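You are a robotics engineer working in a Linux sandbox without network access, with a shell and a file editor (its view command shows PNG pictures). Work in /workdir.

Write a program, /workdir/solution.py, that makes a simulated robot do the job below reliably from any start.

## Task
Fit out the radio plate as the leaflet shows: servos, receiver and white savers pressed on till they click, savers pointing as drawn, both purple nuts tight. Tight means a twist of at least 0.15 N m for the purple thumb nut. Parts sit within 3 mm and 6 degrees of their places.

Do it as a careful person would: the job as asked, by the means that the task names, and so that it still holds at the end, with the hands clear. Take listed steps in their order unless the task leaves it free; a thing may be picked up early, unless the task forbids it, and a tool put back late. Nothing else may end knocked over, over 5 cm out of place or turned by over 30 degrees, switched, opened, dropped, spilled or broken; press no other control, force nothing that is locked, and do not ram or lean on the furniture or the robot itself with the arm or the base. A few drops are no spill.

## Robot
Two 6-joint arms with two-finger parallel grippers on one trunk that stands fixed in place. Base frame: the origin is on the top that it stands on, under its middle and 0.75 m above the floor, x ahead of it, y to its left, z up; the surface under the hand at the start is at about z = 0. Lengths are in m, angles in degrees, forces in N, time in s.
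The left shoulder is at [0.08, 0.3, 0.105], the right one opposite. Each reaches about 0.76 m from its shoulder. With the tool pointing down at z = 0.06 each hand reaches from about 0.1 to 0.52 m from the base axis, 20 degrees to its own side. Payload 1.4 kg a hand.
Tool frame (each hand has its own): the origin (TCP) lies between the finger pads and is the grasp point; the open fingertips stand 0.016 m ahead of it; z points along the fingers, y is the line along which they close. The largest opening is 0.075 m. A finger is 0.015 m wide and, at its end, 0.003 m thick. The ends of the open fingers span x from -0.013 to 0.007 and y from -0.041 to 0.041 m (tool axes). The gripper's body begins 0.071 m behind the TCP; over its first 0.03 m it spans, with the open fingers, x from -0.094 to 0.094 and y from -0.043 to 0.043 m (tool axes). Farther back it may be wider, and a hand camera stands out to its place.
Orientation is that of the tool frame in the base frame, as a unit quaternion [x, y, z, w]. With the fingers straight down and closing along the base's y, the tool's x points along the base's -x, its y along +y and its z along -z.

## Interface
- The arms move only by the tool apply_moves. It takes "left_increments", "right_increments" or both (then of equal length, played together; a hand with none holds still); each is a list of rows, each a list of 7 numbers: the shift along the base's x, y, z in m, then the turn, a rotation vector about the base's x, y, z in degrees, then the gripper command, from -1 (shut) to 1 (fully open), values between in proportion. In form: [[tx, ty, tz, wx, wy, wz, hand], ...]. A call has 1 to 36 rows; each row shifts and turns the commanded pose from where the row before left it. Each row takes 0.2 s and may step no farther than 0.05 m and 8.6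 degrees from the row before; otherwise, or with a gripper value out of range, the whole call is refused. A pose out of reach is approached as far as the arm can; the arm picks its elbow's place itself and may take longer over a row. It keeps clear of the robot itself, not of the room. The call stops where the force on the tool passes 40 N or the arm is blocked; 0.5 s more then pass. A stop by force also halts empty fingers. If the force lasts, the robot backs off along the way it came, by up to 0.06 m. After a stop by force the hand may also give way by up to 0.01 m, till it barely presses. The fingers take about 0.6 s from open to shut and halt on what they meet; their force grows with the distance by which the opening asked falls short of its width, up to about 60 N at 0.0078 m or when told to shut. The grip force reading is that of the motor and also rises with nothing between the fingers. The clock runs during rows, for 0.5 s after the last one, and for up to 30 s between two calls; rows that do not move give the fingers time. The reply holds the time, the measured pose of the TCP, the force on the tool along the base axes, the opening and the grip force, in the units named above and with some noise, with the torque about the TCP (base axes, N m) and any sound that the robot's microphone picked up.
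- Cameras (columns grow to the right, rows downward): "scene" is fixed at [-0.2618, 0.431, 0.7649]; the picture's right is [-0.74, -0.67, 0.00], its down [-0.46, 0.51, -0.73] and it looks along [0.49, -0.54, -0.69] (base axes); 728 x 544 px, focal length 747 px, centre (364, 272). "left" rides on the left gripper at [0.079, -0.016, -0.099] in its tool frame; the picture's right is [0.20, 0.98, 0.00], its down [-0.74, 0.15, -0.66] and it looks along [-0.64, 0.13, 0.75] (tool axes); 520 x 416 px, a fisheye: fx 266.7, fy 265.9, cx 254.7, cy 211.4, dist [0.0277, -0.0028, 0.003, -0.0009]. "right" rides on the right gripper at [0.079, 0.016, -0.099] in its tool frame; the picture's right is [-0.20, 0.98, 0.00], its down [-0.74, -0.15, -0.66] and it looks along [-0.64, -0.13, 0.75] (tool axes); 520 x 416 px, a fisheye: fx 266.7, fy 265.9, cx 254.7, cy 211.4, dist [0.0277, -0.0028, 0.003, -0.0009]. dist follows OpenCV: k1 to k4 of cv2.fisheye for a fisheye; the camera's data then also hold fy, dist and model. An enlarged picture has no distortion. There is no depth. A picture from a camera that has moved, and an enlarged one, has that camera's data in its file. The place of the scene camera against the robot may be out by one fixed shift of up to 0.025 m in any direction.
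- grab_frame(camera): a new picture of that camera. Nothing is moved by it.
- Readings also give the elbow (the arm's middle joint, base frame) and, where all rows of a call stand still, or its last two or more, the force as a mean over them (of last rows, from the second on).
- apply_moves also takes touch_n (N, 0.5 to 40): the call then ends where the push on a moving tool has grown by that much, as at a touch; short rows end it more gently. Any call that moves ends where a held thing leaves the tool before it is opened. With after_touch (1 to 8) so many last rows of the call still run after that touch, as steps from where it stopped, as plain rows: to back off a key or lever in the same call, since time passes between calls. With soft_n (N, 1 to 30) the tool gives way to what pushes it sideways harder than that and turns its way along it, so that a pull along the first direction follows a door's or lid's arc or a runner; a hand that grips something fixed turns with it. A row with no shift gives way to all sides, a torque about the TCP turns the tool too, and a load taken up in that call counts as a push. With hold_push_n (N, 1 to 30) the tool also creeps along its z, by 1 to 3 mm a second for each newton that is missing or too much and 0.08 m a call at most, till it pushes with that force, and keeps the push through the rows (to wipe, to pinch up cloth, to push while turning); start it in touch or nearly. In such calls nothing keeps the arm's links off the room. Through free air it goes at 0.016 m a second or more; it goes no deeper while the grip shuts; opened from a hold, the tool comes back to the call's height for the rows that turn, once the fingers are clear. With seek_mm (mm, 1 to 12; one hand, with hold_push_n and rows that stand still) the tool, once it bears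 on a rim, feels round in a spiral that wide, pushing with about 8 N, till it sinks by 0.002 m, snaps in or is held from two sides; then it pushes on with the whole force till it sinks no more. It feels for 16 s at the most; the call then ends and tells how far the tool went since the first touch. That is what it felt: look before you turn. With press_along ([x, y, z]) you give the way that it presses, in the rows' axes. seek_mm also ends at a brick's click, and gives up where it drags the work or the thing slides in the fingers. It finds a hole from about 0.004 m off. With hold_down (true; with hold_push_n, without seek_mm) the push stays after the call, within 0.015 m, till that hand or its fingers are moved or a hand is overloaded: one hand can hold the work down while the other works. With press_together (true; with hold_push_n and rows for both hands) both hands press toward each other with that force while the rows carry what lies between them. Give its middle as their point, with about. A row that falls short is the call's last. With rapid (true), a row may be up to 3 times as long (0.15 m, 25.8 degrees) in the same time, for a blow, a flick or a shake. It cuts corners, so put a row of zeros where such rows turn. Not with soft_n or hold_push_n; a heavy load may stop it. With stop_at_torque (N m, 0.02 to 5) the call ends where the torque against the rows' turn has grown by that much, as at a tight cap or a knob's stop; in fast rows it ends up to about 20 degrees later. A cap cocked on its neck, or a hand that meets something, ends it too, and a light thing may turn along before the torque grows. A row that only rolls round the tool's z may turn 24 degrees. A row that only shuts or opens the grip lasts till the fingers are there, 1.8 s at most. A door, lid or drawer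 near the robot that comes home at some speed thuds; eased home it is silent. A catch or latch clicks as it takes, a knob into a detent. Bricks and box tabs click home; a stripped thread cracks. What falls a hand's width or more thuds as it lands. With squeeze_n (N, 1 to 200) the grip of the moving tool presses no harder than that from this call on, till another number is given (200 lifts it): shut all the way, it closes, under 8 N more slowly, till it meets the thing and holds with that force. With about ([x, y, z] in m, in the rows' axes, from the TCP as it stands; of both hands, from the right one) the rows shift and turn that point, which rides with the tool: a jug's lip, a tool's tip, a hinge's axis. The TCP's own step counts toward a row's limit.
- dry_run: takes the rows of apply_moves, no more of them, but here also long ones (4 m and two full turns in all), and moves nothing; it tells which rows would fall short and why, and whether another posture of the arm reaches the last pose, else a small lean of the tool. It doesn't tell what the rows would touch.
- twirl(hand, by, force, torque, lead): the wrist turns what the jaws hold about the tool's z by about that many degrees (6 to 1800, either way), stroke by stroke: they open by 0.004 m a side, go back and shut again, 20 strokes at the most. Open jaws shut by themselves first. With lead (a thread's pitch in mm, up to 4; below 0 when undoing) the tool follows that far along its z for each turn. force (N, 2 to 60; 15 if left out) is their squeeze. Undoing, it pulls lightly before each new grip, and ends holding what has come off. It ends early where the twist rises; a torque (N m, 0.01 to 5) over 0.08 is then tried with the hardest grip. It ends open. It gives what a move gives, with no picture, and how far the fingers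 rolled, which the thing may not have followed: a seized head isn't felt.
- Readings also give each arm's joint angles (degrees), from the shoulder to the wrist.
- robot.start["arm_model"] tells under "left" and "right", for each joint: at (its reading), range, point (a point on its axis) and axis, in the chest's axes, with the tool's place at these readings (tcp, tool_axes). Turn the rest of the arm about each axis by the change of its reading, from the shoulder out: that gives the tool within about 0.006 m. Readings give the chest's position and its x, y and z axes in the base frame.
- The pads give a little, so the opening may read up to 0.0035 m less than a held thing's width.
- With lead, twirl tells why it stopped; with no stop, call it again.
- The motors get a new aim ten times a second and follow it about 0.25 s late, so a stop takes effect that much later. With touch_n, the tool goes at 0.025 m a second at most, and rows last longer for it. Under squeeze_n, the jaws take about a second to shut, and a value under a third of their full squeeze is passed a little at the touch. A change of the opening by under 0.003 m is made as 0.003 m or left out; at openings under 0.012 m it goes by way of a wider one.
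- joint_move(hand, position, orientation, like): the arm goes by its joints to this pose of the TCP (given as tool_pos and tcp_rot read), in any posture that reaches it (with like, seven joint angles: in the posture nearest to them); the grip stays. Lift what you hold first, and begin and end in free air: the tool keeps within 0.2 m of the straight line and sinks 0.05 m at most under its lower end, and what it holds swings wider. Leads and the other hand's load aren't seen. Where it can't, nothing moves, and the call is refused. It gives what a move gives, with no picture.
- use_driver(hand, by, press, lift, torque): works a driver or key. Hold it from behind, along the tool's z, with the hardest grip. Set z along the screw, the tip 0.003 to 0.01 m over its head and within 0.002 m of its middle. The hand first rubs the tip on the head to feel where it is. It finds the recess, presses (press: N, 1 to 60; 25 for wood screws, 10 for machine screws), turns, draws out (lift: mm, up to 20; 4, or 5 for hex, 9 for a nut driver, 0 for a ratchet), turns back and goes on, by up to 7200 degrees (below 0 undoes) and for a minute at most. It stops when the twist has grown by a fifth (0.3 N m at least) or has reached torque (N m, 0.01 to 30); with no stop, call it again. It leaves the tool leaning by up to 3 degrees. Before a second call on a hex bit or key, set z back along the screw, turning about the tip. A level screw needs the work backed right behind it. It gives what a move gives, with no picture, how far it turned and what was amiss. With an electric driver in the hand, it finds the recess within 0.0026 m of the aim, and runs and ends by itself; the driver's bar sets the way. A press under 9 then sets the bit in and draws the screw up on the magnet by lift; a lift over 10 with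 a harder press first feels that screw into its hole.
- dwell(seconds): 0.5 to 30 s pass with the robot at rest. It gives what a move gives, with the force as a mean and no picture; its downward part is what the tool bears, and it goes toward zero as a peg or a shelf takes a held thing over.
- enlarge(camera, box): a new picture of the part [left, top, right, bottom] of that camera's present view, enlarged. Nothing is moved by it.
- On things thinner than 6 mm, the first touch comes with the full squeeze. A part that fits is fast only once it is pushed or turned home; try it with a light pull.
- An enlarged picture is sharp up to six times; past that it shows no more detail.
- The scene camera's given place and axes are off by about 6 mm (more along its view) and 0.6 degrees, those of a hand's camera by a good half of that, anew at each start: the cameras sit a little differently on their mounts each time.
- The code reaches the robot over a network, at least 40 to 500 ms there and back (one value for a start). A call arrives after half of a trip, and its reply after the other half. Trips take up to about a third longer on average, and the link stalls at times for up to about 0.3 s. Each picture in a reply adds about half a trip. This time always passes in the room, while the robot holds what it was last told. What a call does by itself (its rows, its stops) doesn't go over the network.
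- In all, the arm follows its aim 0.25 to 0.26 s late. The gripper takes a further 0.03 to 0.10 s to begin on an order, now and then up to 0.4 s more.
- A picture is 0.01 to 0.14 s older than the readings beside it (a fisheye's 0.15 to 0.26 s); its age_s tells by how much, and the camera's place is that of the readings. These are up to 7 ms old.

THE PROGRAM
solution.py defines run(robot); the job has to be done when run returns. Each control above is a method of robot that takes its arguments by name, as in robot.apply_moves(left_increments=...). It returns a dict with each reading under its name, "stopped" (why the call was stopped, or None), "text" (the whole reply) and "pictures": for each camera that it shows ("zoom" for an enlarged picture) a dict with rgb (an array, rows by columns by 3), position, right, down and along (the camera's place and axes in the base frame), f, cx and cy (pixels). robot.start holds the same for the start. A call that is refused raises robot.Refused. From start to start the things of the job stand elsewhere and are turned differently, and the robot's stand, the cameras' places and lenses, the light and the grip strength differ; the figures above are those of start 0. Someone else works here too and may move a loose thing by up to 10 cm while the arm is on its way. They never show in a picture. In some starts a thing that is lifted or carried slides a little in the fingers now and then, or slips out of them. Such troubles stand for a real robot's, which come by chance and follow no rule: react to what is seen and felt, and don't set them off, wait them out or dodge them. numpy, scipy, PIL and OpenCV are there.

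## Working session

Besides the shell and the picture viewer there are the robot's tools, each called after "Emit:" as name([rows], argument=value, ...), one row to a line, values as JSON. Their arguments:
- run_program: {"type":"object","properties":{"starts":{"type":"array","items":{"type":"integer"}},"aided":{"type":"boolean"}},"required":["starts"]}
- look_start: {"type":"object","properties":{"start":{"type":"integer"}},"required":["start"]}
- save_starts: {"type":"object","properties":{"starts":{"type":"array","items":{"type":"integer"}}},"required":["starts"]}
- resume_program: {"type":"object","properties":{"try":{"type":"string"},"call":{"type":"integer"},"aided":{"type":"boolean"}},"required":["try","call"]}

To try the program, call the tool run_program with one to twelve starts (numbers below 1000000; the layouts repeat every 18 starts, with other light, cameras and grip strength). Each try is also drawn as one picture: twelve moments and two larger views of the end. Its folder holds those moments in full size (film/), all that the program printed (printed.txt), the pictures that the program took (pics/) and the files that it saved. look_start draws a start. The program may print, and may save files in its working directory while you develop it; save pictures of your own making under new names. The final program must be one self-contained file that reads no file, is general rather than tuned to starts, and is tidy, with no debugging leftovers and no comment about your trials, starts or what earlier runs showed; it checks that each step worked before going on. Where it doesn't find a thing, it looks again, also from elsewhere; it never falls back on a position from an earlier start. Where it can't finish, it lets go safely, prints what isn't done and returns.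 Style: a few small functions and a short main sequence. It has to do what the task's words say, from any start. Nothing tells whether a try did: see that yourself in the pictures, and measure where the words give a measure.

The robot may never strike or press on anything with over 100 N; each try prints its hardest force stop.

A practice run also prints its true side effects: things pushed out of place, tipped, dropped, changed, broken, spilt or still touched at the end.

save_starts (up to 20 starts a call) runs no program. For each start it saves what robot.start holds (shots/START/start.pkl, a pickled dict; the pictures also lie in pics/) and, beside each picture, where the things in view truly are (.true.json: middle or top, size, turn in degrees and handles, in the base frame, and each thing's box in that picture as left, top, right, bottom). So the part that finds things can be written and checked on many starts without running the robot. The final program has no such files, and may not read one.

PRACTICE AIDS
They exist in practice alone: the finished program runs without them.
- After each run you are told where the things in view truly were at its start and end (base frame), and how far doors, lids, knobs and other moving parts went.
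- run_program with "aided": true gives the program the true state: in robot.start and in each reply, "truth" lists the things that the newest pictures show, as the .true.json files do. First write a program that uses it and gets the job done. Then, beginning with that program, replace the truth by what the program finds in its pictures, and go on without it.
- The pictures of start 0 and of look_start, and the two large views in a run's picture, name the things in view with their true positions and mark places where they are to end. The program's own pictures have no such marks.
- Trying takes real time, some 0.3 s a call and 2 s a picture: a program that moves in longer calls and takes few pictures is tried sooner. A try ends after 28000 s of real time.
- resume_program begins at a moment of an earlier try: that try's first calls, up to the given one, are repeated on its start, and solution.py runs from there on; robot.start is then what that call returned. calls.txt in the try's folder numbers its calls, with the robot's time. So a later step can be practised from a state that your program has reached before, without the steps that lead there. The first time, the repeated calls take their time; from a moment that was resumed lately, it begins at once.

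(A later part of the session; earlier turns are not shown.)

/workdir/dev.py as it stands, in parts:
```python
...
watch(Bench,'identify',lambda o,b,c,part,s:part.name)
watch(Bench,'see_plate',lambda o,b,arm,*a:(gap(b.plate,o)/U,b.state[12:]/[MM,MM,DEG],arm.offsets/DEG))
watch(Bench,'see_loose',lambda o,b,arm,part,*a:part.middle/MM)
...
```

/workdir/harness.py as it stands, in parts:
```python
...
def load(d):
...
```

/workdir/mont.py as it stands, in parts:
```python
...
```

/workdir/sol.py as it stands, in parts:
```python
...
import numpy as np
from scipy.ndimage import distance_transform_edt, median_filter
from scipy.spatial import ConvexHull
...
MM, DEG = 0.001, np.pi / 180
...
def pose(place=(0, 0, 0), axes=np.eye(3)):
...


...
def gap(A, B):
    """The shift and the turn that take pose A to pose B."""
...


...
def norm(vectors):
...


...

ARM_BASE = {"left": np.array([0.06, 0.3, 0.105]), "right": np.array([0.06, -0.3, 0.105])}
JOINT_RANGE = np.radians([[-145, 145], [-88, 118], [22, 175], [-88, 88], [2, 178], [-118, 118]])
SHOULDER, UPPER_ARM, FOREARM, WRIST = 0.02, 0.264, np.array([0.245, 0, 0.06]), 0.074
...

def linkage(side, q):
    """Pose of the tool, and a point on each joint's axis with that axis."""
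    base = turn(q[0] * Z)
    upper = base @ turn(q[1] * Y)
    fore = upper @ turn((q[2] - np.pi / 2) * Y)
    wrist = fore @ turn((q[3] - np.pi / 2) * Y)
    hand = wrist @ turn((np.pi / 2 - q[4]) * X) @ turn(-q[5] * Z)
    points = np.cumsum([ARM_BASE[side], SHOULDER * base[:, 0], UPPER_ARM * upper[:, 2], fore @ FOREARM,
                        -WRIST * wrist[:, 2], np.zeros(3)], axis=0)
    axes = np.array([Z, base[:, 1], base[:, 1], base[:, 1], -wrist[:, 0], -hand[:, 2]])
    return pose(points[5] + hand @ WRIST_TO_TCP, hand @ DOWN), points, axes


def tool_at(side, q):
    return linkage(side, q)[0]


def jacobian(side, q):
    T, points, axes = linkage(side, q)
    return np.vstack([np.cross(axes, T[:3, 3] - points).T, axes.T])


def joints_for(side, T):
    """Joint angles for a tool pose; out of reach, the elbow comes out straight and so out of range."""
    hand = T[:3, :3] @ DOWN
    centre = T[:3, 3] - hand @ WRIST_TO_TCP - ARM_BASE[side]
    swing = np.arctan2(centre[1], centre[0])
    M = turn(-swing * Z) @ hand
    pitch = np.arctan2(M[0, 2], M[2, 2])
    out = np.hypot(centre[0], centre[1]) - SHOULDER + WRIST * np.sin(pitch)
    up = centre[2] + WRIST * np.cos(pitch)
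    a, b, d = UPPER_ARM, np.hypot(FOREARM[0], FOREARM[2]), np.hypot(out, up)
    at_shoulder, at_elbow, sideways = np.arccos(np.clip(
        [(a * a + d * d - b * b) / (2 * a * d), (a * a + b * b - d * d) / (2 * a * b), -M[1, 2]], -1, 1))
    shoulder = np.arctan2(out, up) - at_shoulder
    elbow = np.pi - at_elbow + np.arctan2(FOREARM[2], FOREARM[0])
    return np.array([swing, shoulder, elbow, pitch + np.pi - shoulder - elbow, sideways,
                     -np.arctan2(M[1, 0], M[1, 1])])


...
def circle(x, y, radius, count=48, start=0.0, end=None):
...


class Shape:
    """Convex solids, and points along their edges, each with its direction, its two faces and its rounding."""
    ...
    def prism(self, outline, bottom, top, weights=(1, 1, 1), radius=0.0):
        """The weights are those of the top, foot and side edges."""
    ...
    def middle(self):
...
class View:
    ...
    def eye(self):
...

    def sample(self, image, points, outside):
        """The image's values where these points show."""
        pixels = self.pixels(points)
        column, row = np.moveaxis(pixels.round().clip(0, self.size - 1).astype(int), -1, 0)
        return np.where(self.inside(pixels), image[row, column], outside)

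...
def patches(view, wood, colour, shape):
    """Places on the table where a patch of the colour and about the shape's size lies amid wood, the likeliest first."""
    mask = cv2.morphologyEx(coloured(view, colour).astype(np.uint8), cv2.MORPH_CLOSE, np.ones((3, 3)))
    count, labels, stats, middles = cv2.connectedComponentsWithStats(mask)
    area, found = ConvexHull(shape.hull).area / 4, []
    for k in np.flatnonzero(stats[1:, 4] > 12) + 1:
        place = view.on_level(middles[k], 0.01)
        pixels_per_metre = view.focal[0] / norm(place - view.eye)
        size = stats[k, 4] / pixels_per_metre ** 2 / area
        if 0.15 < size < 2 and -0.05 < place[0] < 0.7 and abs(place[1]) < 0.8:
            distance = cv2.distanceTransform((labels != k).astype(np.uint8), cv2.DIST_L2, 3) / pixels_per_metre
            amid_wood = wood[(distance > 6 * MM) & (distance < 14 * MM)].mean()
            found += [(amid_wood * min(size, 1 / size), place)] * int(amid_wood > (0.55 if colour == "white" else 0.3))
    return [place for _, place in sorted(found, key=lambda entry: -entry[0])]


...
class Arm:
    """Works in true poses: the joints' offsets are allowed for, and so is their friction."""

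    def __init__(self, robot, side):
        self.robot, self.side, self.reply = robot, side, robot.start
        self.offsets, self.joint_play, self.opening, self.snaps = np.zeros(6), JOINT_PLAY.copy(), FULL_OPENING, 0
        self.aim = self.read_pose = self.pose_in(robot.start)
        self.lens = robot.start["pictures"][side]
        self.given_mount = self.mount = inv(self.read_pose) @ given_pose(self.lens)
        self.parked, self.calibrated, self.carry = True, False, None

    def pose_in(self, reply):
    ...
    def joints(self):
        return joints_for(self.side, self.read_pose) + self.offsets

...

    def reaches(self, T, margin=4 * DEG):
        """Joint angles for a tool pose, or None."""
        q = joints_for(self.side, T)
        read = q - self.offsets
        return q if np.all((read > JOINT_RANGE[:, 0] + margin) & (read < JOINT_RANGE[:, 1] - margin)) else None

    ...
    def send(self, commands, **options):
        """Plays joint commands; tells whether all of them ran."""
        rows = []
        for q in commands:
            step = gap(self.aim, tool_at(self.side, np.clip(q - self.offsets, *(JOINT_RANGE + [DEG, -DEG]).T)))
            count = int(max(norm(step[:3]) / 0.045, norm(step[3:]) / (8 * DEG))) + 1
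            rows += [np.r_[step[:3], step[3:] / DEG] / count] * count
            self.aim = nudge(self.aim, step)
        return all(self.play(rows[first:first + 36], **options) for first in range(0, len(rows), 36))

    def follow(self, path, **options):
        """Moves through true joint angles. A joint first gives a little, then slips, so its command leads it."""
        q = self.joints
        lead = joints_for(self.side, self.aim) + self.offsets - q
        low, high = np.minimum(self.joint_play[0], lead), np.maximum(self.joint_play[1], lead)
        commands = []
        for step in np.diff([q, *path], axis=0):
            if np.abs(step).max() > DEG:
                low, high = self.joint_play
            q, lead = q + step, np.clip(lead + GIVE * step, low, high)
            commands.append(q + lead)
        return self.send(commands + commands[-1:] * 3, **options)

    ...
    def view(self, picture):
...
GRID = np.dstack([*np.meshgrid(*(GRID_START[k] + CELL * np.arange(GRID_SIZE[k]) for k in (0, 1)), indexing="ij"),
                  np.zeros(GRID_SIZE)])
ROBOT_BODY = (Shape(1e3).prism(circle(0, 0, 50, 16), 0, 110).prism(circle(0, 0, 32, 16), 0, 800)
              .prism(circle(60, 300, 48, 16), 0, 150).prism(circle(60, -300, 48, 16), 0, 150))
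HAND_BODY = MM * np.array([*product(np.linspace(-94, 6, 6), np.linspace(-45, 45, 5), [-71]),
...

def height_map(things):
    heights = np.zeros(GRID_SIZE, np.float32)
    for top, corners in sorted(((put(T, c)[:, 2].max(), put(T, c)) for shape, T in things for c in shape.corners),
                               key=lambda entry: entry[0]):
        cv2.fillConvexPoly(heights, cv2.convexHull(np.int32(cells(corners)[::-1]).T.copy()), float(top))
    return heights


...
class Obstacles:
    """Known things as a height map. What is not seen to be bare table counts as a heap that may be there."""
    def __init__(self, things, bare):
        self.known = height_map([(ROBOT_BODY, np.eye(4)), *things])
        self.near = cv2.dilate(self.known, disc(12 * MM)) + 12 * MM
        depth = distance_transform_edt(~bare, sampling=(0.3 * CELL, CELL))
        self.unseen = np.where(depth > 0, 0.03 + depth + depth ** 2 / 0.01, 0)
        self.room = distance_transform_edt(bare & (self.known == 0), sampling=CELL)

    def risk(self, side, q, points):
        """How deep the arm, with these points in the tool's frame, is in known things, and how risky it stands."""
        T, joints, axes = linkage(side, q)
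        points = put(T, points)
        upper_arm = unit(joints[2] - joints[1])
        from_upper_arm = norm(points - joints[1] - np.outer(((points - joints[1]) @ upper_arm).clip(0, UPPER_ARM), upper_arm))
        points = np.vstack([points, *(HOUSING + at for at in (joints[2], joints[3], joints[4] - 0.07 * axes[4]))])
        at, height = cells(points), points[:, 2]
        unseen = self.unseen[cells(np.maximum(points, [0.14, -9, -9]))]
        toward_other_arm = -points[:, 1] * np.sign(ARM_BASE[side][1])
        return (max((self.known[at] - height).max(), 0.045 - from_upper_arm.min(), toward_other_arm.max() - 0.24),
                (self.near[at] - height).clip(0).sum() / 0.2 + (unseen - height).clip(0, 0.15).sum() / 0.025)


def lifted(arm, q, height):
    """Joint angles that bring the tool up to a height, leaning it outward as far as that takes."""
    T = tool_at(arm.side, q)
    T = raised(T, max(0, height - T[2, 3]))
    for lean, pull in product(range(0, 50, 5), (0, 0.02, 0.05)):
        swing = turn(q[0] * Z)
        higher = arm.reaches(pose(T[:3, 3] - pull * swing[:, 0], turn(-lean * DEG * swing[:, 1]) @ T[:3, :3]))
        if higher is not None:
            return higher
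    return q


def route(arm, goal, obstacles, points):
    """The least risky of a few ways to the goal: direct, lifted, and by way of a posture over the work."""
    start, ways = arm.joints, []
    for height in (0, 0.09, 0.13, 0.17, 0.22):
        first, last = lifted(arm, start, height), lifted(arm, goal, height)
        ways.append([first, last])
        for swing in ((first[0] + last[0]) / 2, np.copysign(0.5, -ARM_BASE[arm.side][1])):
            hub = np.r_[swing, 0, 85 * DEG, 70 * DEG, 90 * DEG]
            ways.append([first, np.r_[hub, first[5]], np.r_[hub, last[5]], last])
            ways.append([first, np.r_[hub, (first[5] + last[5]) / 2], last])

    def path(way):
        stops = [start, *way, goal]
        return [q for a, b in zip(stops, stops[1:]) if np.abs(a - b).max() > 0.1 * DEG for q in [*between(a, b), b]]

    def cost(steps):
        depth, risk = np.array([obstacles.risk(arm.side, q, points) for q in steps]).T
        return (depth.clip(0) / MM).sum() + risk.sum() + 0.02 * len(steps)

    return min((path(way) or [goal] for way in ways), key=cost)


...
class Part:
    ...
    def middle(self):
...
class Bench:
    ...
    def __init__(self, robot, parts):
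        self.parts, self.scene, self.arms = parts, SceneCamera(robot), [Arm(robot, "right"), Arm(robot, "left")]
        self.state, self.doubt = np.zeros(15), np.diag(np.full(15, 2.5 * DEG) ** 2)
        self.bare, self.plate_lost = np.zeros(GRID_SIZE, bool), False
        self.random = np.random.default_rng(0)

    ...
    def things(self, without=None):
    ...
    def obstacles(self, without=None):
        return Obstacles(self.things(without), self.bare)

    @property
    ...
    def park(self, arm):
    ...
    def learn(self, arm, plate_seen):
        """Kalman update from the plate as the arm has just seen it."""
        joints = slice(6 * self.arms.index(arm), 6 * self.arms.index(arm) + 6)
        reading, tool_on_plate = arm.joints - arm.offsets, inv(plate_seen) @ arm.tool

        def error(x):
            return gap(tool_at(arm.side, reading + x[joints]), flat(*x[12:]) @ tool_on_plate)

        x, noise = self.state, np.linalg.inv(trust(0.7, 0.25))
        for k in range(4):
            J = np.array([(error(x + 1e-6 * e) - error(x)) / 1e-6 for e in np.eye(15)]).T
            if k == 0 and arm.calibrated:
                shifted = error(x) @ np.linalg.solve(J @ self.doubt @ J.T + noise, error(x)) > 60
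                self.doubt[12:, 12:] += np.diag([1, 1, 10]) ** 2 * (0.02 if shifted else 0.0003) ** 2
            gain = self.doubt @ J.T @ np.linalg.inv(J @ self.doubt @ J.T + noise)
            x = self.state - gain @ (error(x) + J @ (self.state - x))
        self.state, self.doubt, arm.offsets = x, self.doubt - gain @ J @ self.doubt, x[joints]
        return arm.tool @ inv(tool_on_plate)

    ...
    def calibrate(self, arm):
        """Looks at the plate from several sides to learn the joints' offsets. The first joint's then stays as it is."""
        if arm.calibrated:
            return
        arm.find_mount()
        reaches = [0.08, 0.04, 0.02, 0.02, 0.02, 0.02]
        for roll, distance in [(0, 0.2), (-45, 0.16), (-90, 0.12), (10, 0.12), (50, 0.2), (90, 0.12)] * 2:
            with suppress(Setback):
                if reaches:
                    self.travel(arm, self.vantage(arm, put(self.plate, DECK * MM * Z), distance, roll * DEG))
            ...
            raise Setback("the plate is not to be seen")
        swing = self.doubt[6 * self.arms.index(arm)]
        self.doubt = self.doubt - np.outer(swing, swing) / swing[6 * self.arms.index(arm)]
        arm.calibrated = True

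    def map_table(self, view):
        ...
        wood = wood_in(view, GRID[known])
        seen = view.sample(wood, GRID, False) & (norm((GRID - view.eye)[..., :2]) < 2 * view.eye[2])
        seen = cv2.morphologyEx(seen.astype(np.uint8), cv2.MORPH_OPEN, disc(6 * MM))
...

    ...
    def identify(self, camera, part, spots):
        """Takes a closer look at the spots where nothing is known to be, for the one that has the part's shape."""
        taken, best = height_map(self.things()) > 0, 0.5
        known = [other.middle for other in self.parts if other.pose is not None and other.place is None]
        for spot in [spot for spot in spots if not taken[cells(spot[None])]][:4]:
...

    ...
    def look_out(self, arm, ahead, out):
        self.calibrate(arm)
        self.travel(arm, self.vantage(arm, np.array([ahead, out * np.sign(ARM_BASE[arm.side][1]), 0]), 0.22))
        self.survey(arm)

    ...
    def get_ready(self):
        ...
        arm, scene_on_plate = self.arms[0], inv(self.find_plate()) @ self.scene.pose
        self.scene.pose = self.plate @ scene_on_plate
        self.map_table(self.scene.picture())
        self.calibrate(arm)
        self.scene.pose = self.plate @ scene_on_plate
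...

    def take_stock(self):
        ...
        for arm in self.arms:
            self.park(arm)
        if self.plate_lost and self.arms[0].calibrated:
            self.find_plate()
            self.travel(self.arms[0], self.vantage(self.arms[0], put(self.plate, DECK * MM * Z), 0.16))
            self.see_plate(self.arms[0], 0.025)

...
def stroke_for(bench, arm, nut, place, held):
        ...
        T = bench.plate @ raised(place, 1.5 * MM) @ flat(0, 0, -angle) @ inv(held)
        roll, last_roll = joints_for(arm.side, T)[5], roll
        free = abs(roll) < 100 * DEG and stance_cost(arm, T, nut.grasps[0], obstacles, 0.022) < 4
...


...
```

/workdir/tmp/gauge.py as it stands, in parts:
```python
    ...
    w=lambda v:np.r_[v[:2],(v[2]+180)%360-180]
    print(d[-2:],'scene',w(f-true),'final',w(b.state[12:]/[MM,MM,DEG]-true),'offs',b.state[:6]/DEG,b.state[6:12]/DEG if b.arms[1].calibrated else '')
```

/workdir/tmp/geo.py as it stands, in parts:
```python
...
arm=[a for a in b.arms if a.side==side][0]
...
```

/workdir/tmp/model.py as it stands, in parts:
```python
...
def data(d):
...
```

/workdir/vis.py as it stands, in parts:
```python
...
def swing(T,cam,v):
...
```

```bash
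cd /workdir && cat > tmp/model2.py <<'E'
import sys; sys.path.insert(0,'tmp')
from model import *
U=np.r_[[MM]*3,[DEG]*3]
for d in sorted(glob.glob('runs/032_start*')):
    L=load(d); a=Arm.__new__(Arm); a.side='right'
    R=[r for n,name,k,r in L if 'right_tool_pos' in r]
    E=np.array([gap(tool_at('right',np.radians(np.delete(r['right_joint angles'],2))),a.pose_in(r))/U for r in R])
    D=data(d); home=joints_for('right',a.pose_in(R[0]))
    def res(x): return np.concatenate([gap(pose(x[6:9])@tool_at('right',joints_for('right',r)+x[:6]),t)/U*[1,1,1,3,3,3] for r,t in D]+[x[6:9]/0.05])
    x=least_squares(res,np.zeros(9)).x
    e=gap(tool_at('right',home),pose(x[6:9])@tool_at('right',home+x[:6]))/U
    print(d[-2:],'fk-read',E[0,:3],E[:,:3].std(0),'| d',x[:6]/DEG,'shift',x[6:]/MM,'rms %.1f'%res(x).std(),'home err',e)
E
./py tmp/model2.py
```

```text
36 fk-read [-0.5 -0.0 -0.2] [ 0.3  0.1  0.2] | d [-1.2  0.1 -1.1 -1.5 -2.4  6.4] shift [-14.3  -7.1  -3.2] rms 0.8 home err [-3.4 -2.2 -0.3  2.4 -2.3 -7.5]
37 fk-read [ 0.4 -0.3  0.2] [ 0.2  0.2  0.2] | d [-0.9  0.8 -1.1 -5.6  0.9 -2.8] shift [-37.4   5.9   0.3] rms 1.4 home err [-9.4 -4.2 -4.4 -0.9 -5.8  1.9]
38 fk-read [ 0.2  0.1  0.3] [ 0.2  0.2  0.1] | d [-0.7 -0.3 -1.4 -0.8  0.2 -6.8] shift [-12.0   7.8  -5.3] rms 0.7 home err [-3.5 -2.3  0.7 -0.2 -2.5  6.0]
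39 fk-read [-0.3 -0.1  0.0] [ 0.2  0.2  0.2] | d [ 0.1 -0.1 -0.1  1.0 -0.4 -4.6] shift [ 1.9  1.1 -0.8] rms 0.7 home err [-2.1 -1.0  0.9  0.5  0.8  4.6]
40 fk-read [ 0.3 -0.1 -0.0] [ 0.2  0.2  0.2] | d [ 0.4 -0.4 -0.6 -3.7 -0.6  2.9] shift [-17.6  -3.2  -2.4] rms 0.6 home err [ 0.3  3.6 -0.7  0.7 -4.7 -2.5]
41 fk-read [ 0.1 -0.0  0.2] [ 0.2  0.2  0.2] | d [-0.1 -0.0 -0.8  1.1  2.8 -0.4] shift [-1.6  7.6 -2.3] rms 0.8 home err [-2.9 -1.6  1.9 -2.8  0.2  0.4]
42 fk-read [-0.1 -0.3  0.0] [ 0.1  0.2  0.1] | d [ 0.4  0.6 -1.0  4.1  0.7  4.4] shift [11.4 -5.0 -5.1] rms 0.9 home err [-1.5 -1.5 -0.9 -0.9  3.7 -3.9]
43 fk-read [-0.1  0.1  0.2] [ 0.2  0.1  0.2] | d [-1.0  0.3 -1.5 -0.5  0.2 -3.6] shift [-12.8   4.3  -3.6] rms 0.8 home err [-4.7 -5.0 -0.4 -0.2 -1.7  2.6]
44 fk-read [ 0.1 -0.1  0.4] [ 0.2  0.2  0.2] | d [-1.0  0.0 -2.1  5.4 -2.8 -1.2] shift [ 13.3  -0.1 -11.2] rms 0.9 home err [ 8.7 13.0 -2.2  4.2 -1.0  0.1]
45 fk-read [ 0.2  0.1  0.2] [ 0.2  0.2  0.3] | d [ 1.0 -0.2 -0.7  0.4  1.9 -2.3] shift [-1.3  1.8 -1.8] rms 0.5 home err [-0.4  0.7  2.1 -1.9 -0.5  3.4]
46 fk-read [ 0.1  0.2 -0.4] [ 0.2  0.2  0.3] | d [-0.2  0.1 -2.5 -1.8  1.5 -3.2] shift [-17.7   5.6  -6.8] rms 1.1 home err [-0.7 -2.6  1.2 -1.6 -4.3  2.9]
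47 fk-read [-0.1 -0.4 -0.2] [ 0.2  0.2  0.3] | d [ 0.4 -0.2  0.4 -1.2  0.8 -0.7] shift [-3.9 -0.9  2.0] rms 0.9 home err [-0.2 -1.3  0.6 -0.7 -1.1  1.1]
```

```bash
cd /workdir && grep -h "identify [a-z]* [a-z]* \[" runs/032_start37/log.txt | head; grep -h "identify [a-z]* [a-z]* \[" runs/032*/log.txt | sed -E 's/.*identify ([a-z]+) [a-z]+ \[([^]]*)\] ([0-9.]+).*/\1 \2 \3/' | awk '$5>0.4 && $5<0.62{print}' ; ls runs/032_start37/ov | grep ident | head -3; python3 mont.py tmp/m.png 3 0.8 runs/032_start37/pics/000_scene.png $(ls runs/032_start37/ov/*ident* | sed -n 2p) runs/032_start40/pics/000_scene.png runs/032_start43/pics/000_scene.png $(ls runs/032_start40/pics/*right* | tail -2)
```

```text
[25] identify blue servo [ 303.8 -118.6   10. ] 0.82/314
[26] identify red servo [ 213.2 -215.5   10. ] 0.45/285
[27] identify green receiver [400.2  66.4  10. ] 0.87/250
[28] identify orange battery [ 345.5 -190.8   10. ] 0.29/183
[29] identify purple nut [ 435.1 -146.2   10. ] 0.85/177
[30] identify purple nut [ 431.7 -225.2   10. ] 0.85/177
[31] identify white saver [369.  -99.4  10. ] 0.75/229
[32] identify white saver [ 247.8 -120.7   10. ] 0.59/233
[35] identify red servo [434.4 658.   10. ] 0.52/259
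[36] identify orange battery [ 335.1 -213.    10. ] 0.83/169
orange  299.1 -202.7   10.  0.50
yellow  366.3 -140.2   10.  0.50
orange  291.9 -199.3   10.  0.41
red  213.2 -215.5   10.  0.45
white  247.8 -120.7   10.  0.59
red 434.4 658.   10.  0.52
red 223.   50.1  10.  0.50
white 511.4 133.5  10.  0.61
white 398.4 -84.9  10.  0.61
yellow  188.9 -525.1   10.  0.57
white  228.3 -160.1   10.  0.61
white  228.3 -160.1   10.  0.61
yellow  343.5 -353.3   10.  0.59
blue 228.9 171.9  10.  0.50
orange  358.6 -272.6   10.  0.61
0025_identify.jpg
0026_identify.jpg
0027_identify.jpgTraceback (most recent call last):
  File "/workdir/mont.py", line 15, in <module>
    mont(sys.argv[4:],sys.argv[1],int(sys.argv[2]),float(sys.argv[3]))
    ~~~~^^^^^^^^^^^^^^^^^^^^^^^^^^^^^^^^^^^^^^^^^^^^^^^^^^^^^^^^^^^^^^
  File "/workdir/mont.py", line 4, in mont
    ims=[Image.open(f).convert('RGB') for f in files]
         ~~~~~~~~~~^^^
    raise UnidentifiedImageError(msg)
PIL.UnidentifiedImageError: cannot identify image file 'runs/032_start40/pics/045_right.json'
```

```bash
cd /workdir && python3 mont.py tmp/m.png 3 0.75 runs/032_start37/pics/000_scene.png runs/032_start37/ov/0026_identify.jpg runs/032_start37/ov/0035_identify.jpg runs/032_start40/pics/000_scene.png runs/032_start43/pics/000_scene.png $(ls runs/032_start40/pics/*right*.png | tail -1) && echo ok
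```

```text
ok
```

View /workdir/tmp/m.png

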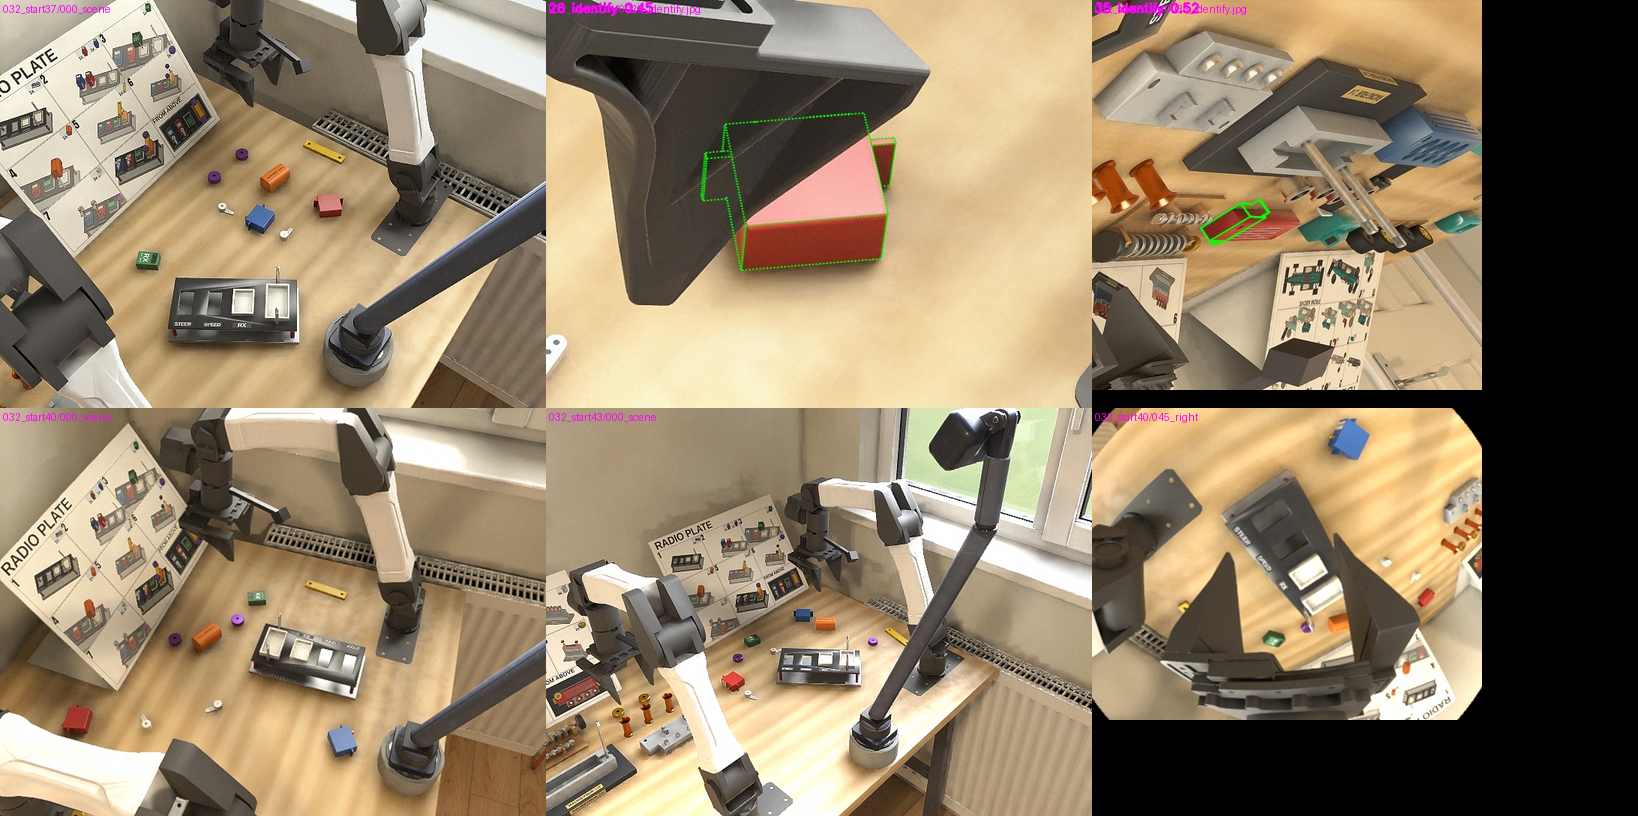

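```bash
cd /workdir
python3 - <<'E'
import re
def sub(f,a,b):
    s=open(f).read(); assert s.count(a)>=1,(f,a); open(f,'w').write(s.replace(a,b))
A='src/a_geometry.py'
sub(A,'def linkage(side, q):','def linkage(foot, q):'); sub(A,'np.cumsum([ARM_BASE[side],','np.cumsum([foot,')
sub(A,'def tool_at(side, q):\n    return linkage(side, q)[0]','def tool_at(foot, q):\n    return linkage(foot, q)[0]')
sub(A,'def jacobian(side, q):\n    T, points, axes = linkage(side, q)','def jacobian(foot, q):\n    T, points, axes = linkage(foot, q)')
sub(A,'def joints_for(side, T):','def joints_for(foot, T):'); sub(A,'- ARM_BASE[side]','- foot')
sub(A,'ARM_BASE = {"left": np.array([0.06, 0.3, 0.105]), "right": np.array([0.06, -0.3, 0.105])}\n','FOOT = np.array([0.06, 0.3, 0.105])\n')
D='src/d_arm.py'
sub(D,'''    """Works in true poses: the joints' offsets are allowed for, and so is their friction."""''','''    """Works in true poses: the offsets of its foot and joints are allowed for, and so is their friction."""''')
sub(D,'''        self.offsets, self.joint_play''','''        self.outward = 1 if side == "left" else -1
        self.foot = self.given_foot = FOOT * [1, self.outward, 1]
        self.offsets, self.joint_play''')
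sub(D,'joints_for(self.side, self.read_pose)','joints_for(self.given_foot, self.read_pose)')
sub(D,'tool_at(self.side, np.clip','tool_at(self.given_foot, np.clip')
sub(D,'joints_for(self.side, self.aim)','joints_for(self.given_foot, self.aim)')
for f in ('tool_at','joints_for','jacobian'): sub(D,f+'(self.side,',f+'(self.foot,')
sub(D,'''    def reaches(''','''    def first_doubt(self):
        """Covariance of the joints' and the foot's offsets: at the start the tool is about where it is read."""
        causes = np.block([[3 * DEG * np.eye(6), np.zeros((6, 3))],
                           [-3 * DEG * jacobian(self.foot, self.joints)[:3], 5 * MM * np.eye(3)]])
        return causes @ causes.T

    def reaches(''')
R='src/e_room.py'
sub(R,'''ROBOT_BODY = (Shape(1e3).prism(circle(0, 0, 50, 16), 0, 110).prism(circle(0, 0, 32, 16), 0, 800)
              .prism(circle(60, 300, 48, 16), 0, 150).prism(circle(60, -300, 48, 16), 0, 150))''','''TRUNK = Shape(1e3).prism(circle(0, 0, 50, 16), 0, 110).prism(circle(0, 0, 32, 16), 0, 800)
PEDESTAL = Shape(1e3).prism(circle(0, 0, 48, 16), -105, 45)''')
sub(R,'height_map([(ROBOT_BODY, np.eye(4)), *things])','height_map(things)')
sub(R,'def risk(self, side, q, points):','def risk(self, arm, q, points):'); sub(R,'linkage(side, q)','linkage(arm.foot, q)')
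sub(R,'-points[:, 1] * np.sign(ARM_BASE[side][1])','-arm.outward * points[:, 1]'); sub(R,'tool_at(arm.side','tool_at(arm.foot')
sub(R,'np.copysign(0.5, -ARM_BASE[arm.side][1])','-0.5 * arm.outward'); sub(R,'risk(arm.side,','risk(arm,')
F='src/f_parts.py'
sub(F,'risk(arm.side,','risk(arm,'); sub(F,'ARM_BASE[arm.side]','arm.foot')
sub('src/j_nuts.py','joints_for(arm.side','joints_for(arm.foot')
G='src/g_bench.py'
sub(G,'risk(arm.side,','risk(arm,'); sub(G,'out * np.sign(ARM_BASE[arm.side][1])','out * arm.outward')
sub(G,'''        self.state, self.doubt = np.zeros(15), np.diag(np.full(15, 2.5 * DEG) ** 2)
''','''        self.state, self.doubt = np.zeros(21), block_diag(*(arm.first_doubt() for arm in self.arms), np.eye(3))
''')
sub(A,'from scipy.ndimage','from scipy.linalg import block_diag\nfrom scipy.ndimage')
s=open(G).read().replace('12:','18:'); open(G,'w').write(s)
sub(G,'''        return Obstacles(self.things(without), self.bare)
''','''        """The arms keep to the strip of table that they and the parts stand on."""
        sideways = [arm.foot[1] + 0.03 * arm.outward for arm in self.arms]
        sideways += [part.middle[1] for part in self.parts if part.pose is not None]
        strip = (GRID[..., 1] > min(sideways) - 0.04) & (GRID[..., 1] < max(sideways) + 0.04)
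        robot = [(TRUNK, np.eye(4)), *((PEDESTAL, pose(arm.foot)) for arm in self.arms)]
        return Obstacles(robot + self.things(without), self.bare & strip)
''')
sub(G,'''        joints = slice(6 * self.arms.index(arm), 6 * self.arms.index(arm) + 6)
''','''        joints, foot = np.split(9 * self.arms.index(arm) + np.arange(9), [6])
''')
sub(G,'tool_at(arm.side, reading + x[joints])','tool_at(arm.given_foot + x[foot], reading + x[joints])')
sub(G,'np.eye(15)','np.eye(21)')
sub(G,'''        self.state, self.doubt, arm.offsets = x, self.doubt - gain @ J @ self.doubt, x[joints]
''','''        self.state, self.doubt = x, self.doubt - gain @ J @ self.doubt
        arm.offsets, arm.foot = x[joints], arm.given_foot + x[foot]
''')
sub(G,'''        swing = self.doubt[6 * self.arms.index(arm)]
        self.doubt = self.doubt - np.outer(swing, swing) / swing[6 * self.arms.index(arm)]
''','''        for k in 9 * self.arms.index(arm) + np.array([0, 6, 7]):
            self.doubt = self.doubt - np.outer(self.doubt[k], self.doubt[k]) / self.doubt[k, k]
''')
sub(G,'''to learn the joints' offsets. The first joint's then stays as it is."""''','''to learn the arm's offsets; those that would shift the map are then fixed."""''')
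sub(G,'''        self.scene.pose = self.plate @ scene_on_plate
        self.bare[:] = False
''','''        self.park(arm)
        self.scene.pose = self.plate @ scene_on_plate
        self.bare[:] = False
''')
sub(G,'> 0, 0.5\n','> 0, 0.56\n')
sub('src/c_vision.py','''        if 0.15 < size < 2 and -0.05 < place[0] < 0.7 and abs(place[1]) < 0.8:''','''        if 0.15 < size < 2 and -0.05 < place[0] < 0.7 and abs(place[1]) < 0.8 and view.overlooks(place):''')
sub('src/c_vision.py','''    def sample(self''','''    def overlooks(self, points):
        """Whether these points on the table are seen steeply enough."""
        return norm((points - self.eye)[..., :2]) < 2 * self.eye[2]

    def sample(self''')
sub(G,'(norm((GRID - view.eye)[..., :2]) < 2 * view.eye[2])','view.overlooks(GRID)')
s=open('dev.py').read().replace('state[12:]','state[18:]').replace("arm.offsets/DEG))","arm.offsets/DEG,(arm.foot-arm.given_foot)/MM))"); open('dev.py','w').write(s)
s=open('tmp/gauge.py').read().replace('state[12:]','state[18:]').replace("b.state[6:12]/DEG if","b.state[6:9]/MM,np.r_[b.state[9:15]/DEG,b.state[15:18]/MM] if"); open('tmp/gauge.py','w').write(s)
s=open('tmp/geo.py').read().replace('joints_for(side','joints_for(arm.given_foot').replace('linkage(side','linkage(arm.foot'); open('tmp/geo.py','w').write(s)
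E
python3 build.py; grep -n "ARM_BASE\|\.side" sol.py | cut -c1-150; python3 -m pyflakes sol.py 2>&1 | head
```

```text
508:        self.robot, self.side, self.reply = robot, side, robot.start
518:        return pose(reply[self.side + "_tool_pos"], Rotation.from_quat(reply[self.side + "_tcp_rot"]).as_matrix())
535:        return self.reply[self.side + "_width"]
556:        reply = self.call("apply_moves", **{self.side + "_increments": [[*row, grip] for row in rows]}, **options)
564:        self.call("joint_move", hand=self.side, position=list(self.read_pose[:3, 3]),
566:                  like=list(self.reply[self.side + "_joint angles"]))
629:        return self.view(self.robot.grab_frame(camera=self.side)["pictures"][self.side])
634:        return self.view(enlarged(self.robot, self.side, whole, points, margin))
643:            picture = enlarged(self.robot, self.side, View(self.lens, self.mount), tips, 8 * MM)
1254:        say('PLAN', part.name, choice[0].side, choice[1].tilt, choice[2] / DEG, None if stop is None else stop[:3, 3] / MM)
1307:            twist = arm.reply[arm.side + "_moment"][2]
python3.13: No module named pyflakes
```

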